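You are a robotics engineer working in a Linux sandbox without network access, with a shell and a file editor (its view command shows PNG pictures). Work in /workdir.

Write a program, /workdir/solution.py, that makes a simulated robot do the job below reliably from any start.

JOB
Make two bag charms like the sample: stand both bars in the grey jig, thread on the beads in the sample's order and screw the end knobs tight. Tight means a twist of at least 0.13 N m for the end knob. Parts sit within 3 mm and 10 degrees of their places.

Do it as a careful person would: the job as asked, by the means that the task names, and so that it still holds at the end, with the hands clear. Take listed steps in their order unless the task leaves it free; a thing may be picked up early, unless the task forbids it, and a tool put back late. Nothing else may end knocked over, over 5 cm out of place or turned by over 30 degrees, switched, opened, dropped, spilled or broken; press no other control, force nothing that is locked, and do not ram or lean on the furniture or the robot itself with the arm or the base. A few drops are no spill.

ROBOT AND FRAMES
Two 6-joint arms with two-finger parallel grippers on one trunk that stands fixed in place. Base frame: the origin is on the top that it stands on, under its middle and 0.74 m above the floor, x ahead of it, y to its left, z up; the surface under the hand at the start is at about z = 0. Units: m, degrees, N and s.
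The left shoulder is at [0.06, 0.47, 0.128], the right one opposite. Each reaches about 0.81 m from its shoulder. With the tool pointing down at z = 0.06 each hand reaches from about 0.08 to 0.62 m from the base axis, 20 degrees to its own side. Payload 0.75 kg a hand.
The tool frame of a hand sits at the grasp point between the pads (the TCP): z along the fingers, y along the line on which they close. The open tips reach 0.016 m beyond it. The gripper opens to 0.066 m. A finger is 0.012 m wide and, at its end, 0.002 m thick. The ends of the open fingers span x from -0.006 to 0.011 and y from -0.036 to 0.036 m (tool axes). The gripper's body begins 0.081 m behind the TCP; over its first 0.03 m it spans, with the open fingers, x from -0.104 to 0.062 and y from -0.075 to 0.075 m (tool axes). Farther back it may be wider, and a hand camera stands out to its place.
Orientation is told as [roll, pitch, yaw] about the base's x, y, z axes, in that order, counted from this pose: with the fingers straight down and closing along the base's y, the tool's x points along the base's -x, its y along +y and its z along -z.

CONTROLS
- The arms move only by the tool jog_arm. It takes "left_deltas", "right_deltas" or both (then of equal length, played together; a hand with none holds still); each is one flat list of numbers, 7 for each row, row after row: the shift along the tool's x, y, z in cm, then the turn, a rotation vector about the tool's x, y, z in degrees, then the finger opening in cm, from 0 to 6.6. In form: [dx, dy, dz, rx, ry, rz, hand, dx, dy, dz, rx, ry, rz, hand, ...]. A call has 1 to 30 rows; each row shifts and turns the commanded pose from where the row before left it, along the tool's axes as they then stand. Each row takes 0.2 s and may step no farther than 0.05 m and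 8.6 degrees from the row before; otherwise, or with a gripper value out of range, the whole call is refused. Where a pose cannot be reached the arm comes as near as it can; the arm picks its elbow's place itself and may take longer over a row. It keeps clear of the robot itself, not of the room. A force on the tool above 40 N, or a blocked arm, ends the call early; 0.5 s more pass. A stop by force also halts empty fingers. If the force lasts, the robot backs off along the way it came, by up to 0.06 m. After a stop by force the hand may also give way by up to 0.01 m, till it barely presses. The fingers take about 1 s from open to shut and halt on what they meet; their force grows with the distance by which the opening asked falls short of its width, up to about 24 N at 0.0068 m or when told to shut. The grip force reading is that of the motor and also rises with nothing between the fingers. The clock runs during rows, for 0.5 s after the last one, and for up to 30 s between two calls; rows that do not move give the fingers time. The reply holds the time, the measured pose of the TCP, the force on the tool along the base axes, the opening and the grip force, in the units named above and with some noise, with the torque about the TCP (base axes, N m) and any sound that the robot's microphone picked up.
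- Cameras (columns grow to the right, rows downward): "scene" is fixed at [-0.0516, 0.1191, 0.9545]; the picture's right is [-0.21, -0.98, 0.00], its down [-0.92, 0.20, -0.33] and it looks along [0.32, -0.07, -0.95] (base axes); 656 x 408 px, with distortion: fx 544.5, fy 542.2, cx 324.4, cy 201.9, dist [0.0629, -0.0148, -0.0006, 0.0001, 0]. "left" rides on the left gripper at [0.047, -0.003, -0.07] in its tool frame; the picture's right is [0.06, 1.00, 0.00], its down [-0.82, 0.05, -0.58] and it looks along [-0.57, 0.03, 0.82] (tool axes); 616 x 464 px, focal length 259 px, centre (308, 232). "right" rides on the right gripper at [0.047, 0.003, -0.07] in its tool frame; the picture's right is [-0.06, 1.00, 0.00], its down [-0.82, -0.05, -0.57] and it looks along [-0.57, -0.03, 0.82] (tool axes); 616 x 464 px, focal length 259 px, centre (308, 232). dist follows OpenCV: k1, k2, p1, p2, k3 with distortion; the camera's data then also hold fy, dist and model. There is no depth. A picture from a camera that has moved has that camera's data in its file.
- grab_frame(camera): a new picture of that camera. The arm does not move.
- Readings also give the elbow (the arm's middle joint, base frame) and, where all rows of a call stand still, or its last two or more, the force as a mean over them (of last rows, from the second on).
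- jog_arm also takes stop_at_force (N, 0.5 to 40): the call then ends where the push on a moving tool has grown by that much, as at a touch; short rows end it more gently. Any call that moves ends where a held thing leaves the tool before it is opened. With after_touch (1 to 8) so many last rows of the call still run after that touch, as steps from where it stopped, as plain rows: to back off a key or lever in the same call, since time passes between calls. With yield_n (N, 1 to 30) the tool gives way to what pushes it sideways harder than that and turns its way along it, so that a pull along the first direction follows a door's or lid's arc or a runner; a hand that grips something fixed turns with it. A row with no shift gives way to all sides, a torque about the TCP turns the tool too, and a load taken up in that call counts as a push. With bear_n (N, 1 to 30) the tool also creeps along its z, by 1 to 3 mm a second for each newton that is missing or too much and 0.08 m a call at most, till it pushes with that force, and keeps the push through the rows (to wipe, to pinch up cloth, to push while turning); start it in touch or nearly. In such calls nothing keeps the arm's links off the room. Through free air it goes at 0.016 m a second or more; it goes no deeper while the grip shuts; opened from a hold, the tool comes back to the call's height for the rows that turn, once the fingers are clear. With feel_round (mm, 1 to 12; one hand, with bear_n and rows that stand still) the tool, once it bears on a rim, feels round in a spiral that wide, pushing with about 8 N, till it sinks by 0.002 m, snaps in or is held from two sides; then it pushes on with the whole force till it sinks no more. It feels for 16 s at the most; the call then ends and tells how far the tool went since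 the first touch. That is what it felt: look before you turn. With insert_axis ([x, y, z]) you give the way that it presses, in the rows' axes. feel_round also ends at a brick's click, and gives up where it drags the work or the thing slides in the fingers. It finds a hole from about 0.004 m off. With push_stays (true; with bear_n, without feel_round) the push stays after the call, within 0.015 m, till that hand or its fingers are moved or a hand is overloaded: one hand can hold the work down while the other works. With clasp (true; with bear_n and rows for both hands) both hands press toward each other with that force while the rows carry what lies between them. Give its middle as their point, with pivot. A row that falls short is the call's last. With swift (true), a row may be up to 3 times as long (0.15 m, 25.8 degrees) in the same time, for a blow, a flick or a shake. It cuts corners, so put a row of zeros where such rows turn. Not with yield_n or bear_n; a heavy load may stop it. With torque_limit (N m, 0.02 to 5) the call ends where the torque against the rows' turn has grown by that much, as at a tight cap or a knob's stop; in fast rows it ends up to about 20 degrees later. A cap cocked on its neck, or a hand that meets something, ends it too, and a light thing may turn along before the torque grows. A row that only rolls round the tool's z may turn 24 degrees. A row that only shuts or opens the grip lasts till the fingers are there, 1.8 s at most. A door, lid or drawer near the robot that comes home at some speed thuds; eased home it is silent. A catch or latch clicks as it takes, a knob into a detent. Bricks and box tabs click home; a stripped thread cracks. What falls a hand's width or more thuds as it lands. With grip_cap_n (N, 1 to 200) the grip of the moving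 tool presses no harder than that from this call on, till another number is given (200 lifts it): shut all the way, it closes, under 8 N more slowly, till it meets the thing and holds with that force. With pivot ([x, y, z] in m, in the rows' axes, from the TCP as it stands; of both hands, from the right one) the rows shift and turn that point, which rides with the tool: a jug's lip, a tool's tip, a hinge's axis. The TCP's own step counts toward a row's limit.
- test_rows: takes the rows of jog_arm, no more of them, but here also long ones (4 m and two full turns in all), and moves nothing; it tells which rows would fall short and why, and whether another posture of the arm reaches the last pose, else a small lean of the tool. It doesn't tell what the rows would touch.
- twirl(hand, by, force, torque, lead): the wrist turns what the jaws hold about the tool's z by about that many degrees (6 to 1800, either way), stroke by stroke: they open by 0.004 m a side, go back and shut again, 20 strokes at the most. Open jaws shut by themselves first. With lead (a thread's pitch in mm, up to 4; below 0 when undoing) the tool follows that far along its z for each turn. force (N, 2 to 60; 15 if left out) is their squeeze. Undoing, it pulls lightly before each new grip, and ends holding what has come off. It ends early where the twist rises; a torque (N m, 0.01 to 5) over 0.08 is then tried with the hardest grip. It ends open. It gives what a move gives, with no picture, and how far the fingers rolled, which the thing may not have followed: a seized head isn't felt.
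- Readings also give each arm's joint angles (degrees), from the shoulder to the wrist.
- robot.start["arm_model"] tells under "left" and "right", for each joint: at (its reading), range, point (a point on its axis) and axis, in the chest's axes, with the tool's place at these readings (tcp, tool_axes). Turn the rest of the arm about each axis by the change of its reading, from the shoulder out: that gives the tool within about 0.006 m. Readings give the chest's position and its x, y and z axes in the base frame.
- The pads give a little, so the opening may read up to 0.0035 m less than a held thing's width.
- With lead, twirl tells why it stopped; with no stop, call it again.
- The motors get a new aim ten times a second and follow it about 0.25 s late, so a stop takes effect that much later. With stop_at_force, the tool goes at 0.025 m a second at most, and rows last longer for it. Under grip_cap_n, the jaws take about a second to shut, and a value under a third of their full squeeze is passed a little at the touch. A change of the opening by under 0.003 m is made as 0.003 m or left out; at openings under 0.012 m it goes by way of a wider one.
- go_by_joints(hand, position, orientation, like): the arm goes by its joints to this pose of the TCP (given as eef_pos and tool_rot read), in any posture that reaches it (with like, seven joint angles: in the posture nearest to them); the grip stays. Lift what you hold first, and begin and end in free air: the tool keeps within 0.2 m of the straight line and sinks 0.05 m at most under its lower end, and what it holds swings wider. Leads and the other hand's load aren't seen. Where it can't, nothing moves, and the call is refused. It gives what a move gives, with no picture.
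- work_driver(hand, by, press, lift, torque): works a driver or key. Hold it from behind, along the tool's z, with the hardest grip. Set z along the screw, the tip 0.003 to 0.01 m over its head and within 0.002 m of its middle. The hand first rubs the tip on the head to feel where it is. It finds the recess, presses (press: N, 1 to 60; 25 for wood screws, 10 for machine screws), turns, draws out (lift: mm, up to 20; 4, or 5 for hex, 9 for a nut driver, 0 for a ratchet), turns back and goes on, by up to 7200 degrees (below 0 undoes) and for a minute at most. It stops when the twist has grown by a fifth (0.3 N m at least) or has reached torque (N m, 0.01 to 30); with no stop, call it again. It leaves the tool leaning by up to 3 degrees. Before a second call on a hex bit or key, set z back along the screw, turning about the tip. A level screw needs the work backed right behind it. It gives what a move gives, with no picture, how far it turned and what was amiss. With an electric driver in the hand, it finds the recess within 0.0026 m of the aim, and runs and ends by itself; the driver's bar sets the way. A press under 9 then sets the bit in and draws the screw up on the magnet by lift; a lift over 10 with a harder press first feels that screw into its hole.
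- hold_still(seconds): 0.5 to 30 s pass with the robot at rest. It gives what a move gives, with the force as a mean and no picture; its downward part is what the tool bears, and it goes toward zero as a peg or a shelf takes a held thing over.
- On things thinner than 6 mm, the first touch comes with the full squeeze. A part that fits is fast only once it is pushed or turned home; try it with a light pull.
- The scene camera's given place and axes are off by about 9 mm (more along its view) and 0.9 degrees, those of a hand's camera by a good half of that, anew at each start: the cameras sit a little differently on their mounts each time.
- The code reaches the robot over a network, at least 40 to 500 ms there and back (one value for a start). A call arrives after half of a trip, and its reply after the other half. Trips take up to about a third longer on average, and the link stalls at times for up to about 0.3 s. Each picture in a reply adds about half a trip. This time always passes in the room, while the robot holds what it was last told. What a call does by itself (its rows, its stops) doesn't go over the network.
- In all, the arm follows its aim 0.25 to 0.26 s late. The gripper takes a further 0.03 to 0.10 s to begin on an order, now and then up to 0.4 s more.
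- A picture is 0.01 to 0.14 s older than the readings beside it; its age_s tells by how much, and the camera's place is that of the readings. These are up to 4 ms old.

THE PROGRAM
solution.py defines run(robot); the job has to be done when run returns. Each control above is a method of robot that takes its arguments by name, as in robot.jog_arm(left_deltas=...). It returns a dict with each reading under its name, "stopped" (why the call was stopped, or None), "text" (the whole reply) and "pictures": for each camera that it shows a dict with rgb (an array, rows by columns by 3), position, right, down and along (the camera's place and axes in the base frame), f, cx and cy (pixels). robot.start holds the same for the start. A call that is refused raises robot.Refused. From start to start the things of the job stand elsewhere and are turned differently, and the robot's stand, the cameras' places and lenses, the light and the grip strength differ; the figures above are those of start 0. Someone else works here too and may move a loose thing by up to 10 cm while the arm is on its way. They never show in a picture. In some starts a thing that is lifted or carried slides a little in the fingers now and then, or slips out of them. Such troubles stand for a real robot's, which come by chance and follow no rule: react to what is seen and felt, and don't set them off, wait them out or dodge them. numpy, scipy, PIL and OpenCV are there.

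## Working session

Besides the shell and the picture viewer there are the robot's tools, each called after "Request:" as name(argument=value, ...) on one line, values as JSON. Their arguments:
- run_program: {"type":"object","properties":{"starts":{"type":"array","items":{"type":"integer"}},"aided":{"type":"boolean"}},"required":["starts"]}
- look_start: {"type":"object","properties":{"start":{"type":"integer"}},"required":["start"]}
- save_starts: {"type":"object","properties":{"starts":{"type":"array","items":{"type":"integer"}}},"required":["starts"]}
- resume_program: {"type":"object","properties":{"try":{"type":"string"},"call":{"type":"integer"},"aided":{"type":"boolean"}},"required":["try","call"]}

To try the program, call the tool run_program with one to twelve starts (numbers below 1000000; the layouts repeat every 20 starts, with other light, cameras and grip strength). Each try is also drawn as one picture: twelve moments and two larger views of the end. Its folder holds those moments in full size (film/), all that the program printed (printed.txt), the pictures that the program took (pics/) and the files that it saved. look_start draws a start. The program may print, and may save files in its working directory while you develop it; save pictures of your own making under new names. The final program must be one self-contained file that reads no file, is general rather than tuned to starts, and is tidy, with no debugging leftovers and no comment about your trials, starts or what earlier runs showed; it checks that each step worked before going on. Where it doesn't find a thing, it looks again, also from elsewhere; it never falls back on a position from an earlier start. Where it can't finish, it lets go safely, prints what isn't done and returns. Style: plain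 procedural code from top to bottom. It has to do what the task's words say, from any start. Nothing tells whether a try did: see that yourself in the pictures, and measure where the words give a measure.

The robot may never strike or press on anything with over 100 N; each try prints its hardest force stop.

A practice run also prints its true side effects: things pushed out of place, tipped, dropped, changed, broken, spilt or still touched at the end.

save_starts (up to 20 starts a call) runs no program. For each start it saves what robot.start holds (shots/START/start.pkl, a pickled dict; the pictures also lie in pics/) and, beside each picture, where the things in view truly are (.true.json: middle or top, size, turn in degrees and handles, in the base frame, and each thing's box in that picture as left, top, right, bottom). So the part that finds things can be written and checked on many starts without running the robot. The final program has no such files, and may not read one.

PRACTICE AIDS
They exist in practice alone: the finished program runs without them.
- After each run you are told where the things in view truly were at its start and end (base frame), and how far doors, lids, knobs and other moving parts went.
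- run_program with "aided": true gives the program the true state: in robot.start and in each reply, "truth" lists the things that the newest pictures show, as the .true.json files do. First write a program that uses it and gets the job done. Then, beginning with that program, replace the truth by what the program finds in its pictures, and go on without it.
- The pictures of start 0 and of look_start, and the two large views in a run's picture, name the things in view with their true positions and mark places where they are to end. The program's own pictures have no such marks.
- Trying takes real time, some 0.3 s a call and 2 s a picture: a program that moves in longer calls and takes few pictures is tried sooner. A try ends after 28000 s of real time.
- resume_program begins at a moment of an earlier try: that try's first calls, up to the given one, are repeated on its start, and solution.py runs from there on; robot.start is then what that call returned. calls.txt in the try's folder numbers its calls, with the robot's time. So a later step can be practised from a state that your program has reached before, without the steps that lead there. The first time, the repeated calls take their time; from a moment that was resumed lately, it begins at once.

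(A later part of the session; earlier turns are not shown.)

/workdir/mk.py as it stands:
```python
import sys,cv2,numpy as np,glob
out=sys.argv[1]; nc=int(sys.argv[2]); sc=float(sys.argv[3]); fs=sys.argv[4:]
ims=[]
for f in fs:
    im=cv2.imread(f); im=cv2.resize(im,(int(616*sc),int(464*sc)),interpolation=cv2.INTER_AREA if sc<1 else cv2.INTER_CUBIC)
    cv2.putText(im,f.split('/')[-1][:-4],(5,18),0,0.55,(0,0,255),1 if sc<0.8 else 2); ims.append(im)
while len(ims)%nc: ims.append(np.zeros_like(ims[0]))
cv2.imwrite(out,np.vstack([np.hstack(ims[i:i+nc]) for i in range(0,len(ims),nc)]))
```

View /workdir/v/a.png

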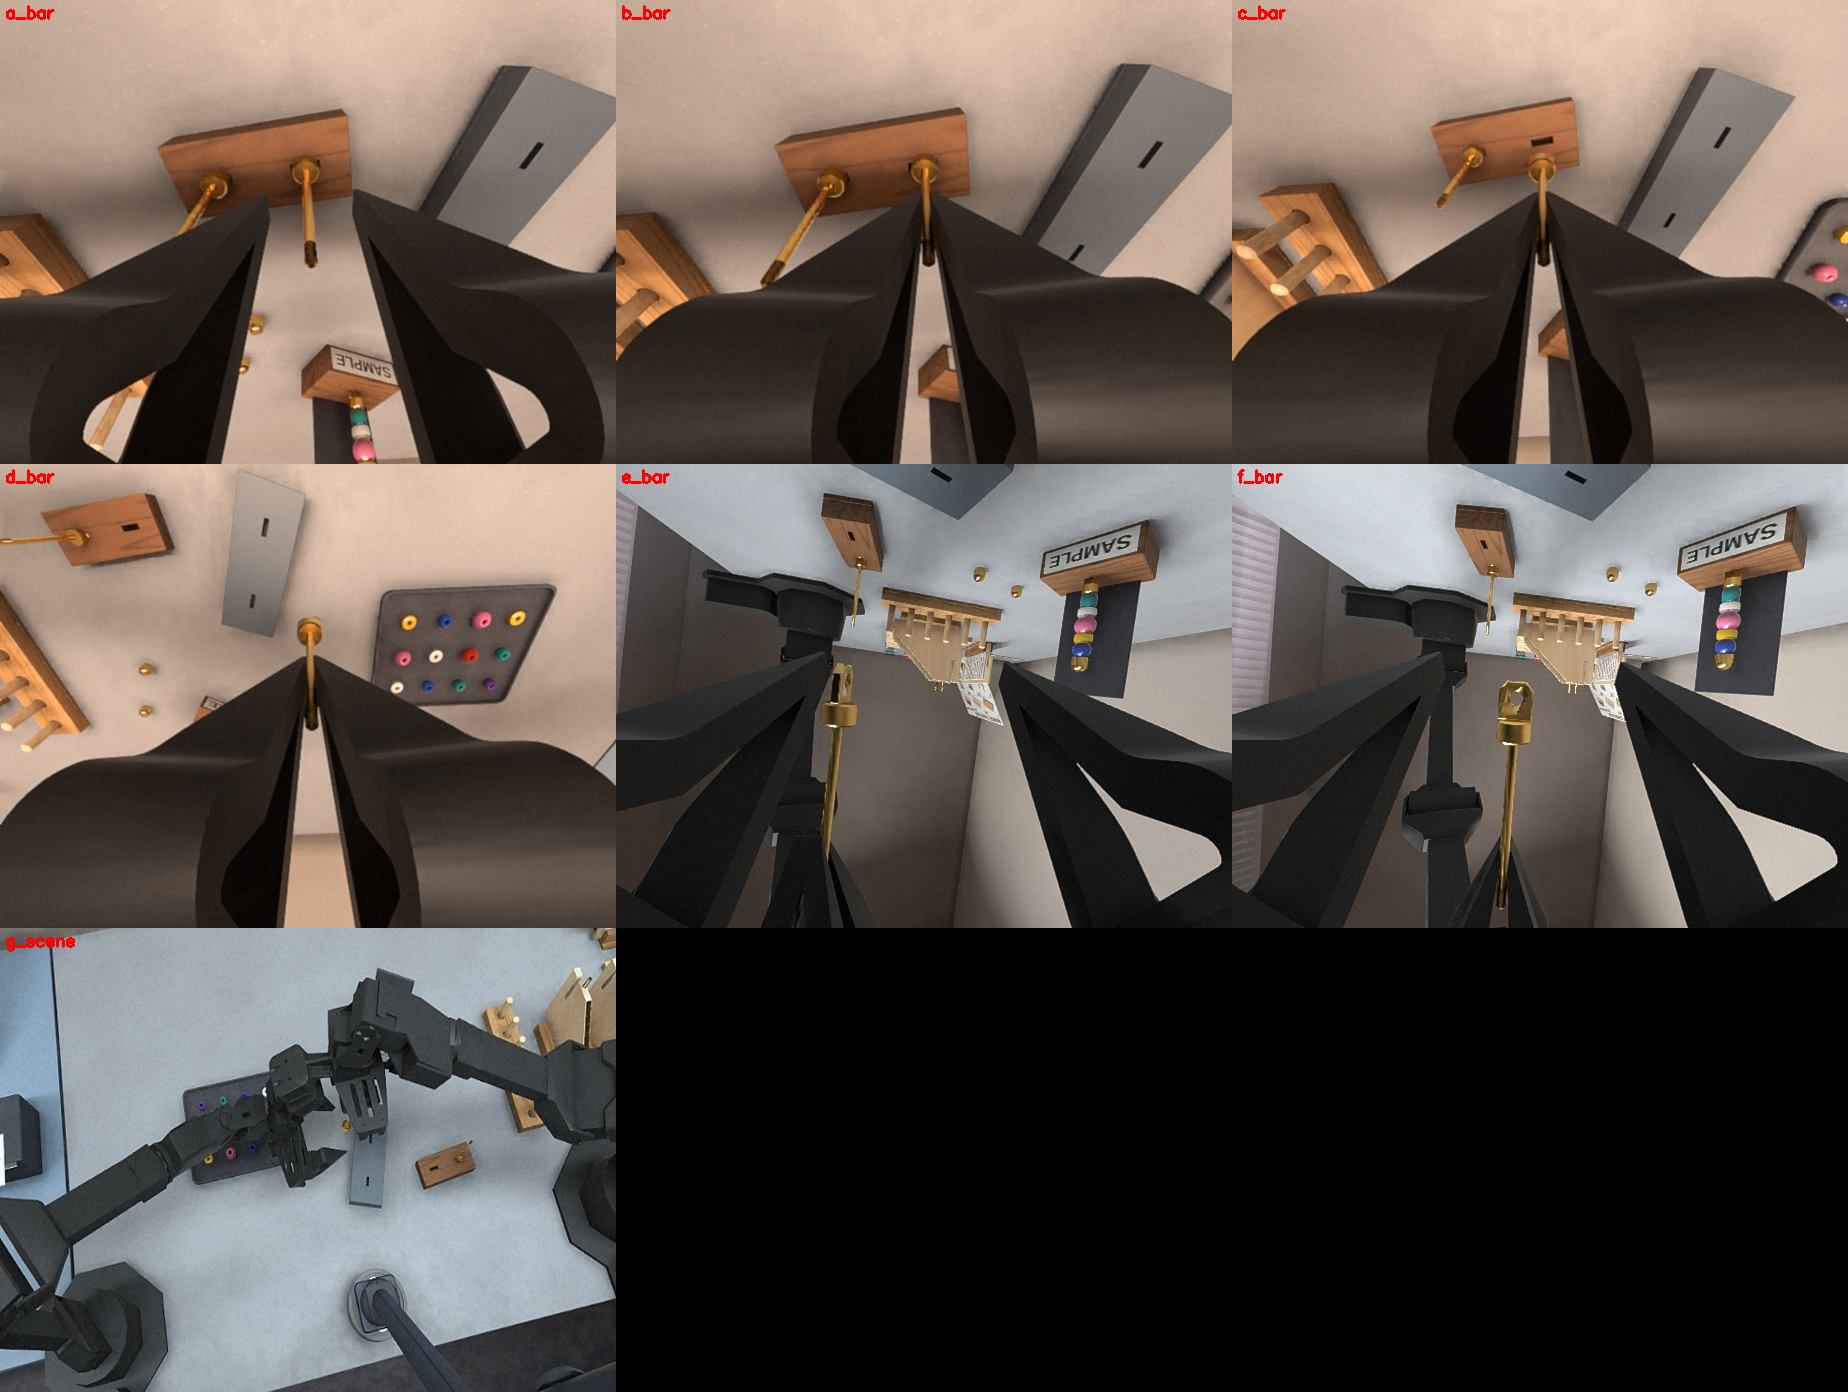

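```bash
cd /workdir; cat > crop.py <<'E'
import sys,cv2,numpy as np
# crop.py out scale nc file:x0,y0,w,h ...
out=sys.argv[1]; sc=float(sys.argv[2]); nc=int(sys.argv[3]); ims=[]
for a in sys.argv[4:]:
    f,b=a.split(':'); x,y,w,h=map(int,b.split(','))
    im=cv2.imread(f)[y:y+h,x:x+w]; im=cv2.resize(im,None,fx=sc,fy=sc,interpolation=cv2.INTER_CUBIC)
    ims.append(im)
H=max(i.shape[0] for i in ims); W=max(i.shape[1] for i in ims)
ims=[np.pad(i,((0,H-i.shape[0]),(0,W-i.shape[1]),(0,0))) for i in ims]
while len(ims)%nc: ims.append(np.zeros_like(ims[0]))
cv2.imwrite(out,np.vstack([np.hstack(ims[i:i+nc]) for i in range(0,len(ims),nc)]))
E
d=runs/005_start0; e=runs/004_start0; python3 crop.py v/a.png 5 4 $d/f_bar.png:240,200,80,100 $d/e_bar.png:185,185,80,100 $d/f_bar.png:460,110,80,100 $d/a_bar.png:265,150,80,130 $d/c_bar.png:270,120,80,130  $e/c_knob.png:255,160,80,170 $e/g_bead.png:180,130,80,130 $e/g_bead.png:260,150,80,130
```

```text
(no output)
```

View /workdir/v/a.png

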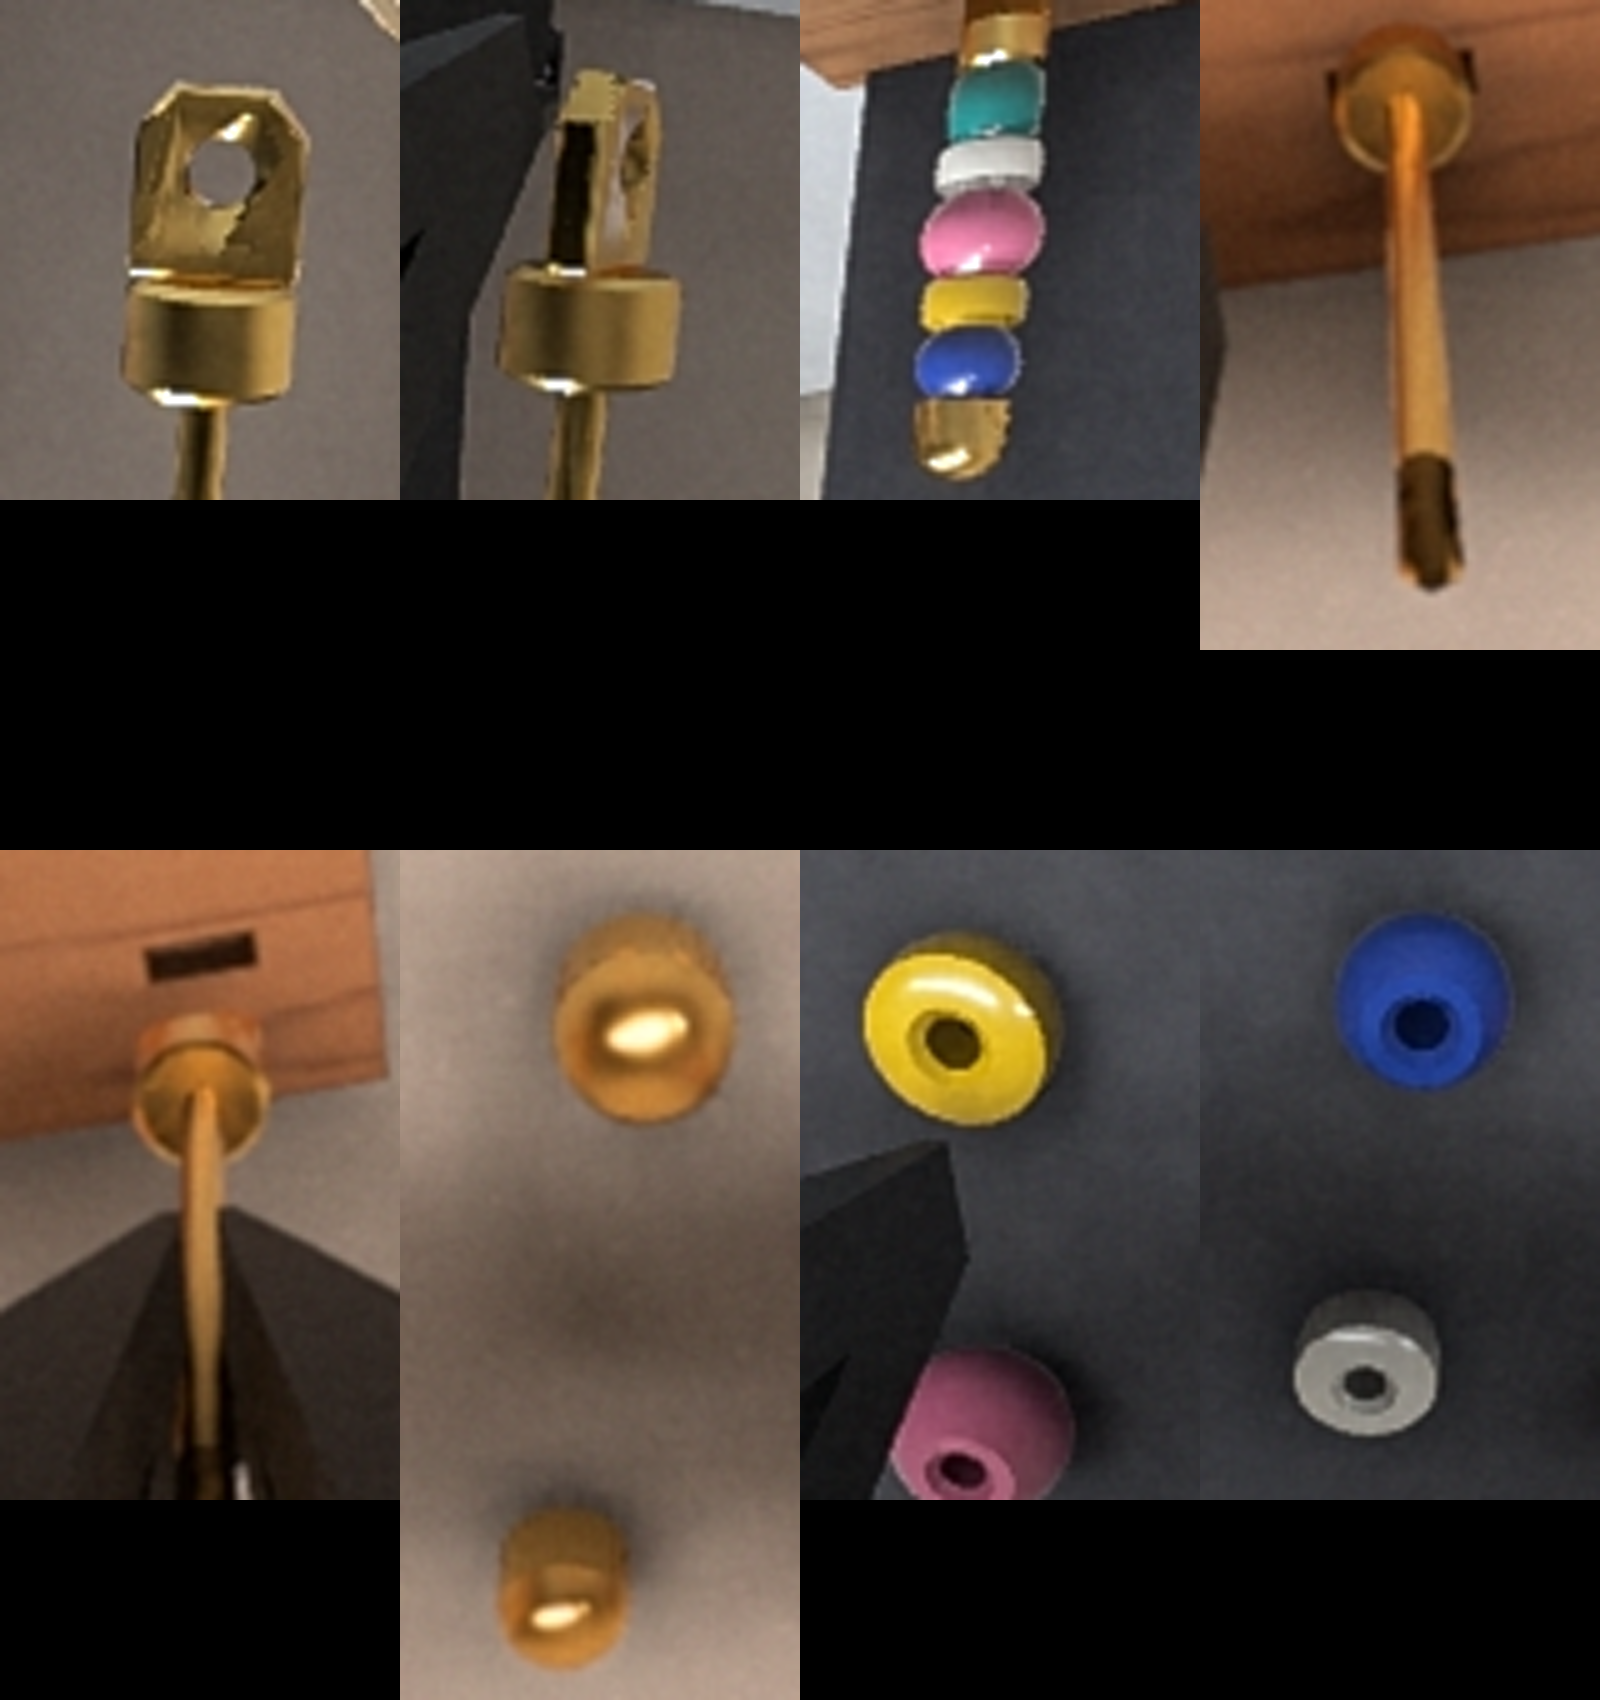

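```bash
cd /workdir; cat > pnp0.py <<'E'
import pickle, numpy as np, json
from scipy.optimize import least_squares
from scipy.spatial.transform import Rotation as Rot
np.set_printoptions(suppress=True,precision=1,linewidth=200)
for cam in ['left','right']:
  for i in range(20):
    s=pickle.load(open(f'shots/{i}/start.pkl','rb')); p=s['pictures'][cam]
    T=json.load(open(f'shots/{i}/pics/000_{cam}.true.json'))['things']
    X=[];U=[]
    for t in T:
        if 'box' in t and t['size'][0]<0.025 and t['size'][2]<0.02:
            b=t['box']
            if b[0]>0 and b[1]>0 and b[2]<616 and b[3]<464:
                X.append(t['centre']);U.append([(b[0]+b[2])/2,(b[1]+b[3])/2])
    if len(X)<7: continue
    X=np.array(X);U=np.array(U)
    R=np.array([p['right'],p['down'],p['along']]).T
    def f(v):
        Rr=Rot.from_rotvec(v[:3]).as_matrix()@R
        c=(X-p['position']-v[3:])@Rr
        return np.r_[(c[:,:2]/c[:,2:]*p['f']+[p['cx'],p['cy']]-U).ravel(), v[3:]/0.02]
    r=least_squares(f,np.zeros(6))
    print(cam,i,len(X),'rot',np.degrees(r.x[:3]),'pos',r.x[3:]*1000,'rms',np.sqrt(np.mean(r.fun**2)).round(2), s[cam+'_joint angles'])
    Rt=Rot.from_euler('xyz',s[cam+'_tool_rot'],degrees=True).as_matrix()@np.diag([-1,1,-1])
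    if i<6: print('      in tool',Rt.T@(p['position']-s[cam+'_eef_pos'])*1000, (Rt.T@R).T.ravel()*1000)
E
python3 pnp0.py
```

```text
left 0 11 rot [-1.2  0.4  3.4] pos [-3.6  2.1  0.7] rms 0.31 [38.9, 0.1, 0.0, 91.8, 0.0, 89.0, 38.7]
      in tool [ 48.2  -3.5 -69.6] [  59.6  998.3   -2.9 -817.1   47.2 -574.6 -573.5   36.5  818.4]
left 4 7 rot [-1.7 -2.   0.5] pos [-8.3 -4.2  6.6] rms 0.28 [49.1, -2.7, 0.0, 79.4, -0.1, 104.1, 48.9]
      in tool [ 46.7  -3.7 -69.5] [  60.7  998.2   -0.2 -817.2   49.6 -574.2 -573.1   35.   818.7]
left 5 12 rot [ 0.2 -1.9 -1.1] pos [-5.3 -6.8  0.5] rms 0.25 [49.0, -4.5, 0.0, 80.8, -0.1, 104.5, 48.8]
      in tool [ 47.8  -2.  -70. ] [  59.7  998.2    2.  -817.5   50.  -573.7 -572.9   32.6  819.1]
left 6 10 rot [-5.1  2.3  4. ] pos [-0.4 -0.3  3.3] rms 0.41 [38.9, -0.3, 0.0, 92.2, 0.1, 88.9, 38.7]
left 7 10 rot [-1.1  0.   4.1] pos [-2.5  0.8 -2.8] rms 0.3 [27.8, -5.8, 0.0, 81.7, -0.1, 104.8, 27.7]
left 8 8 rot [ 2.  -1.3  1.6] pos [-2.5 -3.6  0.6] rms 0.33 [27.9, -2.4, 0.0, 79.6, 0.0, 103.6, 27.8]
left 9 10 rot [-3.2  1.5  0.6] pos [-2.1  3.7  4.6] rms 0.38 [39.3, 1.8, 0.0, 83.4, 0.1, 95.7, 39.1]
left 11 11 rot [ 1.6 -2.6  0.6] pos [ 0.3 -3.6 -8.5] rms 0.32 [35.5, -15.6, 0.0, 84.0, 0.0, 112.3, 35.5]
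left 14 10 rot [ 2.  -4.1  1.6] pos [-7.1  3.3 -6.1] rms 0.48 [38.6, -0.5, 0.0, 81.0, 0.0, 100.3, 38.4]
left 17 10 rot [-5.5  4.5 -1.5] pos [-0.4  8.1  2.8] rms 0.24 [31.8, -5.8, 0.0, 76.7, 0.0, 109.8, 31.7]
right 0 10 rot [1.3 0.9 0.7] pos [-1.8 -0.9 -3.6] rms 0.28 [54.9, 32.0, 0.0, 45.5, 0.0, 103.5, 54.6]
      in tool [ 48.1   2.  -69.4] [ -59.3  998.2   -2.  -817.6  -49.6 -573.6 -572.6  -32.4  819.2]
right 2 10 rot [ 1.9 -1.1  2.8] pos [-1.6 -4.4  6.3] rms 0.65 [64.1, 43.2, 0.0, 25.2, 0.1, 112.5, 63.9]
      in tool [ 46.3   3.3 -69.7] [ -59.9  998.2    1.1 -816.9  -48.3 -574.9 -573.8  -35.4  818.3]
right 6 11 rot [-3.2 -3.5  0. ] pos [-1.5  6.3 -6.9] rms 0.46 [62.2, 29.1, 0.0, 45.7, 0.1, 106.2, 61.9]
right 7 9 rot [-1.1 -1.5 -1.4] pos [-6.6 11.1  1.9] rms 0.3 [63.8, 40.0, 0.0, 31.2, 0.1, 109.7, 63.6]
right 8 10 rot [-1.6 -4.7  4.9] pos [-13.   -0.7   0.3] rms 0.75 [63.6, 37.9, 0.0, 35.1, 0.1, 108.0, 63.4]
right 9 9 rot [0.5 0.1 2.8] pos [-10.6   2.2   7.5] rms 0.29 [54.0, 27.4, 0.0, 53.2, 0.1, 100.4, 53.7]
right 14 9 rot [-1.3  0.5 -0.7] pos [-3.5 -5.8  6.6] rms 0.98 [54.2, 28.4, 0.0, 51.4, 0.0, 101.2, 54.0]
right 17 7 rot [-1.1 -0.3  0.8] pos [ 5.4 -3.1  1. ] rms 0.33 [64.3, 46.8, 0.0, 18.4, 0.1, 115.7, 64.1]
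```

```bash
cd /workdir; cat > lib1.py <<'E'
import numpy as np, time, pickle, cv2
from scipy.spatial.transform import Rotation as Rot
R0=np.diag([-1.,1.,-1.])
J6=[0,1,3,4,5,6]
def rpy2R(r): return Rot.from_euler('xyz',r,degrees=True).as_matrix()@R0
def R2rpy(R): return Rot.from_matrix(R@R0).as_euler('xyz',degrees=True)
def rv2R(v): return cv2.Rodrigues(np.asarray(v,float))[0]
def R2rv(R): return Rot.from_matrix(R).as_rotvec()
class Kin:
    def __init__(s,start,h):
        m=start['arm_model'][h]
        s.at=np.radians(m['at'])[J6]; s.rng=np.radians(m['range'])[J6]
        s.pt=np.array(m['point'])[J6]+start['chest position']; s.ax=np.array(m['axis'])[J6]; s.ax/=np.linalg.norm(s.ax,axis=1)[:,None]
        s.tcp=np.array(m['tcp'])+start['chest position']; u,_,v=np.linalg.svd(np.array(m['tool_axes']).T); s.R=u@v
    def fk(s,q):
        R=np.eye(3); t=np.zeros(3); A=[];P=[]
        for i in range(6):
            A.append(R@s.ax[i]); P.append(R@s.pt[i]+t)
            Ri=rv2R(s.ax[i]*(q[i]-s.at[i])); t=t+R@(s.pt[i]-Ri@s.pt[i]); R=R@Ri
        p=R@s.tcp+t; A=np.array(A);P=np.array(P)
        return p,R@s.R,np.vstack([np.cross(A,p-P).T,A.T])
    def ik(s,p,R,q):
        q=np.array(q,float)
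        for i in range(40):
            p0,Ra,J=s.fk(q); e=np.r_[p-p0,R2rv(R@Ra.T)]
            if np.abs(e).max()<1e-6: return q
            d=np.linalg.solve(J.T@J+1e-6*np.eye(6),J.T@e); q+=d*min(1,0.4/np.abs(d).max())
        return None
S={}; LOG=[]
def init(robot):
    S['r']=robot.start
    for h in ('left','right'):
        S[h]=[np.array(robot.start[h+'_eef_pos']),rpy2R(robot.start[h+'_tool_rot']),robot.start[h+'_grip_width']*100]
        S['k'+h]=Kin(robot.start,h)
def qread(h): return np.radians(S['r'][h+'_joint angles'])[J6]
def rows_to(h,p,R,g=None,step=0.03,ang=7.,hold=0):
    p0,Ra,g0=S[h]
    if g is None: g=g0
    p=np.array(p,float)
    rv=Rot.from_matrix(Ra.T@R).as_rotvec()
    n=int(max(1,np.ceil(np.linalg.norm(p-p0)/step),np.ceil(np.degrees(np.linalg.norm(rv))/ang)))
    rows=[]
    Rc=Ra
    for i in range(n):
        d=Rc.T@(p-p0)/n
        rows.append(list(d*100)+list(np.degrees(rv)/n)+[g])
        Rc=Rc@Rot.from_rotvec(rv/n).as_matrix()
    rows+=[[0]*6+[g]]*hold
    S[h]=[p,R,g]
    return rows
def play(robot,h,rows,**kw):
    for i in range(0,len(rows),30):
        r=robot.jog_arm(**{h+'_deltas':[float(x) for row in rows[i:i+30] for x in row]},**kw)
    S['r']=r
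    LOG.append((h,S[h][0].copy(),S[h][1].copy(),{k:v for k,v in r.items() if k not in('pictures','truth')}))
    return r
def move(robot,h,p,R,g=None,step=0.03,hold=0,ang=7.,**kw):
    return play(robot,h,rows_to(h,p,R,g,step,ang,hold),**kw)
def show(h,r,tag=''):
    p=np.array(r[h+'_eef_pos'])
    print(tag,'t',r['time_s'],'pos',p,'err mm',((p-S[h][0])*1000).round(1),'rot',r[h+'_tool_rot'],'cmd',R2rpy(S[h][1]).round(1),'F',r[h+'_force'],'T',r[h+'_torque'],'w',r[h+'_grip_width'],r[h+'_grip_force'],r['stopped'],'q',r[h+'_joint angles'])
def find(r,name): return [t for t in r['truth'] if t['name']==name]
def snap(robot,cam,name):
    r=robot.grab_frame(camera=cam)
    p=r['pictures'][cam]
    d={k:np.array(p[k]) for k in p.keys()}
    pickle.dump((d,{k:v for k,v in S['r'].items() if k not in('pictures',)},r.get('truth')),open(name+'.pkl','wb'))
    cv2.imwrite(name+'.png',d['rgb'][:,:,::-1])
    return d
E
cat > exp4.py <<'E'
def run(robot):
    init(robot)
    rng=np.random.default_rng(1)
    jig=np.array(find(robot.start,'beading jig')[0]['centre'])
    for h,o,sg in (('right','left',-1),('left','right',1)):
        move(robot,o,S[o][0]+[0,0,0.03],S[o][1])
        move(robot,o,[0.3,-sg*0.36,0.3],rpy2R([0,0,0]))
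        K=S['k'+h]; n=0
        while n<36:
            yaw=rng.uniform(-100,100)-sg*45; tilt=rng.uniform(-25,30)
            R=rpy2R([0,tilt,0]); R=Rot.from_euler('z',yaw,degrees=True).as_matrix()@R
            d=R@np.array([-0.57*0+rng.uniform(-0.25,-0.1),rng.uniform(-0.3,0.3),1]); d/=np.linalg.norm(d)
            z=rng.uniform(0.17,0.24)
            cam=jig-d*(z+0.07-0.024)/-d[2]
            p=cam-R@[0.047,0,-0.07]
            if p[0]<0.16 or p[2]<0.16: continue
            q=K.ik(p,R,qread(h))
            if q is None or q[2]<np.radians(25) or abs(q[3])>1.3 or q[4]<0.5 or q[4]>2.1 or abs(q[5])>2.8: continue
            r=move(robot,h,p,R,hold=2)
            r=robot.hold_still(seconds=0.5); S['r']=r
            snap(robot,h,f'{h}_{n:02d}'); n+=1
            if n%6==0:
                for k,dd in enumerate(([0.02,0,0],[0,0.02,0],[0,0,0.02],[-0.02,0,0],[0,-0.02,0],[0,0,-0.02])):
                    if n%12==0:
                        if K.ik(p+dd,R,q) is None: continue
                        move(robot,h,p+dd,R); move(robot,h,p,R,hold=2); snap(robot,h,f'{h}_{n-1:02d}_{k}')
    pickle.dump((LOG,{k:v for k,v in robot.start.items() if k!='pictures'}),open('log.pk','wb'))
E
cat lib1.py exp4.py > solution.py
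```

```text
(no output)
```

Request:
run_program(starts=[17,6], aided=true)

```text
start 17: the program ran to its end; ended at 489 s after 328 calls; force stops 0; side effects: none; picture: runs/006_start17/film.png
truly, at the start (base frame, m): beading jig middle [0.201, -0.018, 0.012], turned -175.0 degrees; charm bar middle [0.275, -0.114, 0.055], turned -73.0 degrees; teal bead middle [0.357, 0.29, 0.011], turned 113.0 degrees; white bead middle [0.391, 0.211, 0.009], turned 113.0 degrees; pink bead middle [0.272, 0.253, 0.012], turned 113.0 degrees; yellow bead middle [0.306, 0.174, 0.009], turned 113.0 degrees; blue bead middle [0.289, 0.214, 0.011], turned 113.0 degrees; charm bar middle [0.29, -0.161, 0.055], turned -73.0 degrees; teal bead middle [0.297, 0.311, 0.011], turned 113.0 degrees; white bead middle [0.332, 0.232, 0.009], turned 113.0 degrees; pink bead middle [0.349, 0.193, 0.012], turned 113.0 degrees; yellow bead middle [0.255, 0.293, 0.009], turned 113.0 degrees; blue bead middle [0.374, 0.25, 0.011], turned 113.0 degrees; end knob middle [0.383, -0.102, 0.008], turned 97.0 degrees; end knob middle [0.211, -0.131, 0.008], turned 79.0 degrees; sample charm middle [0.368, -0.004, 0.075], turned -78.0 degrees
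truly, at the end (base frame, m): beading jig middle [0.201, -0.018, 0.012], turned -175.0 degrees; charm bar middle [0.275, -0.114, 0.055], turned -73.0 degrees; teal bead middle [0.357, 0.29, 0.011], turned 113.0 degrees; white bead middle [0.391, 0.211, 0.009], turned 113.0 degrees; pink bead middle [0.272, 0.253, 0.012], turned 113.0 degrees; yellow bead middle [0.306, 0.174, 0.009], turned 113.0 degrees; blue bead middle [0.289, 0.214, 0.011], turned 113.0 degrees; charm bar middle [0.29, -0.161, 0.055], turned -73.0 degrees; teal bead middle [0.297, 0.311, 0.011], turned 113.0 degrees; white bead middle [0.332, 0.232, 0.009], turned 113.0 degrees; pink bead middle [0.349, 0.193, 0.012], turned 113.0 degrees; yellow bead middle [0.255, 0.293, 0.009], turned 113.0 degrees; blue bead middle [0.374, 0.25, 0.011], turned 113.0 degrees; end knob middle [0.383, -0.102, 0.008], turned 97.0 degrees; end knob middle [0.211, -0.131, 0.008], turned 79.0 degrees; sample charm middle [0.368, -0.004, 0.075], turned -78.0 degrees

start 6: the program ran to its end; ended at 430 s after 322 calls; force stops 0; side effects: none; picture: runs/006_start6/film.png
truly, at the start (base frame, m): beading jig middle [0.2, -0.014, 0.012], turned 117.0 degrees; charm bar middle [0.166, -0.137, 0.055], turned -99.0 degrees; teal bead middle [0.436, 0.14, 0.011], turned 76.0 degrees; white bead middle [0.416, 0.056, 0.009], turned 76.0 degrees; pink bead middle [0.346, 0.162, 0.012], turned 76.0 degrees; yellow bead middle [0.326, 0.078, 0.009], turned 76.0 degrees; blue bead middle [0.336, 0.12, 0.011], turned 76.0 degrees; charm bar middle [0.158, -0.186, 0.055], turned -99.0 degrees; teal bead middle [0.401, 0.193, 0.011], turned 76.0 degrees; white bead middle [0.381, 0.109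, 0.009], turned 76.0 degrees; pink bead middle [0.371, 0.067, 0.012], turned 76.0 degrees; yellow bead middle [0.357, 0.203, 0.009], turned 76.0 degrees; blue bead middle [0.426, 0.098, 0.011], turned 76.0 degrees; end knob middle [0.39, -0.151, 0.008], turned 60.0 degrees; end knob middle [0.287, -0.186, 0.008], turned -125.0 degrees; red bead middle [0.391, 0.151, 0.012], turned 76.0 degrees
truly, at the end (base frame, m): beading jig middle [0.2, -0.014, 0.012], turned 117.0 degrees; charm bar middle [0.166, -0.137, 0.055], turned -99.0 degrees; teal bead middle [0.436, 0.14, 0.011], turned 76.0 degrees; white bead middle [0.416, 0.056, 0.009], turned 76.0 degrees; pink bead middle [0.346, 0.162, 0.012], turned 76.0 degrees; charm bar middle [0.158, -0.186, 0.055], turned -99.0 degrees; teal bead middle [0.401, 0.193, 0.011], turned 76.0 degrees; white bead middle [0.381, 0.109, 0.009], turned 76.0 degrees; pink bead middle [0.371, 0.067, 0.012], turned 76.0 degrees; yellow bead middle [0.357, 0.203, 0.009], turned 76.0 degrees; blue bead middle [0.426, 0.098, 0.011], turned 76.0 degrees; end knob middle [0.39, -0.151, 0.008], turned 60.0 degrees; end knob middle [0.287, -0.186, 0.008], turned -125.0 degrees; bar holder middle [0.162, -0.161, 0.011], turned -99.0 degrees; rack side middle [0.312, -0.455, 0.085], turned -90.0 degrees; rack peg middle [0.297, -0.365, 0.039], turned 90.0 degrees
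```

```bash
cd /workdir; ls -d runs/*; d=$(ls -d runs/*start17 | tail -1); python3 mk.py v/a.png 6 0.5 $d/right_0?.png $d/right_1[01].png $d/left_0?.png $d/left_1[01].png
```

```text
runs/002_start1
runs/003_start0
runs/004_start0
runs/005_start0
runs/006_start17
runs/006_start6
```

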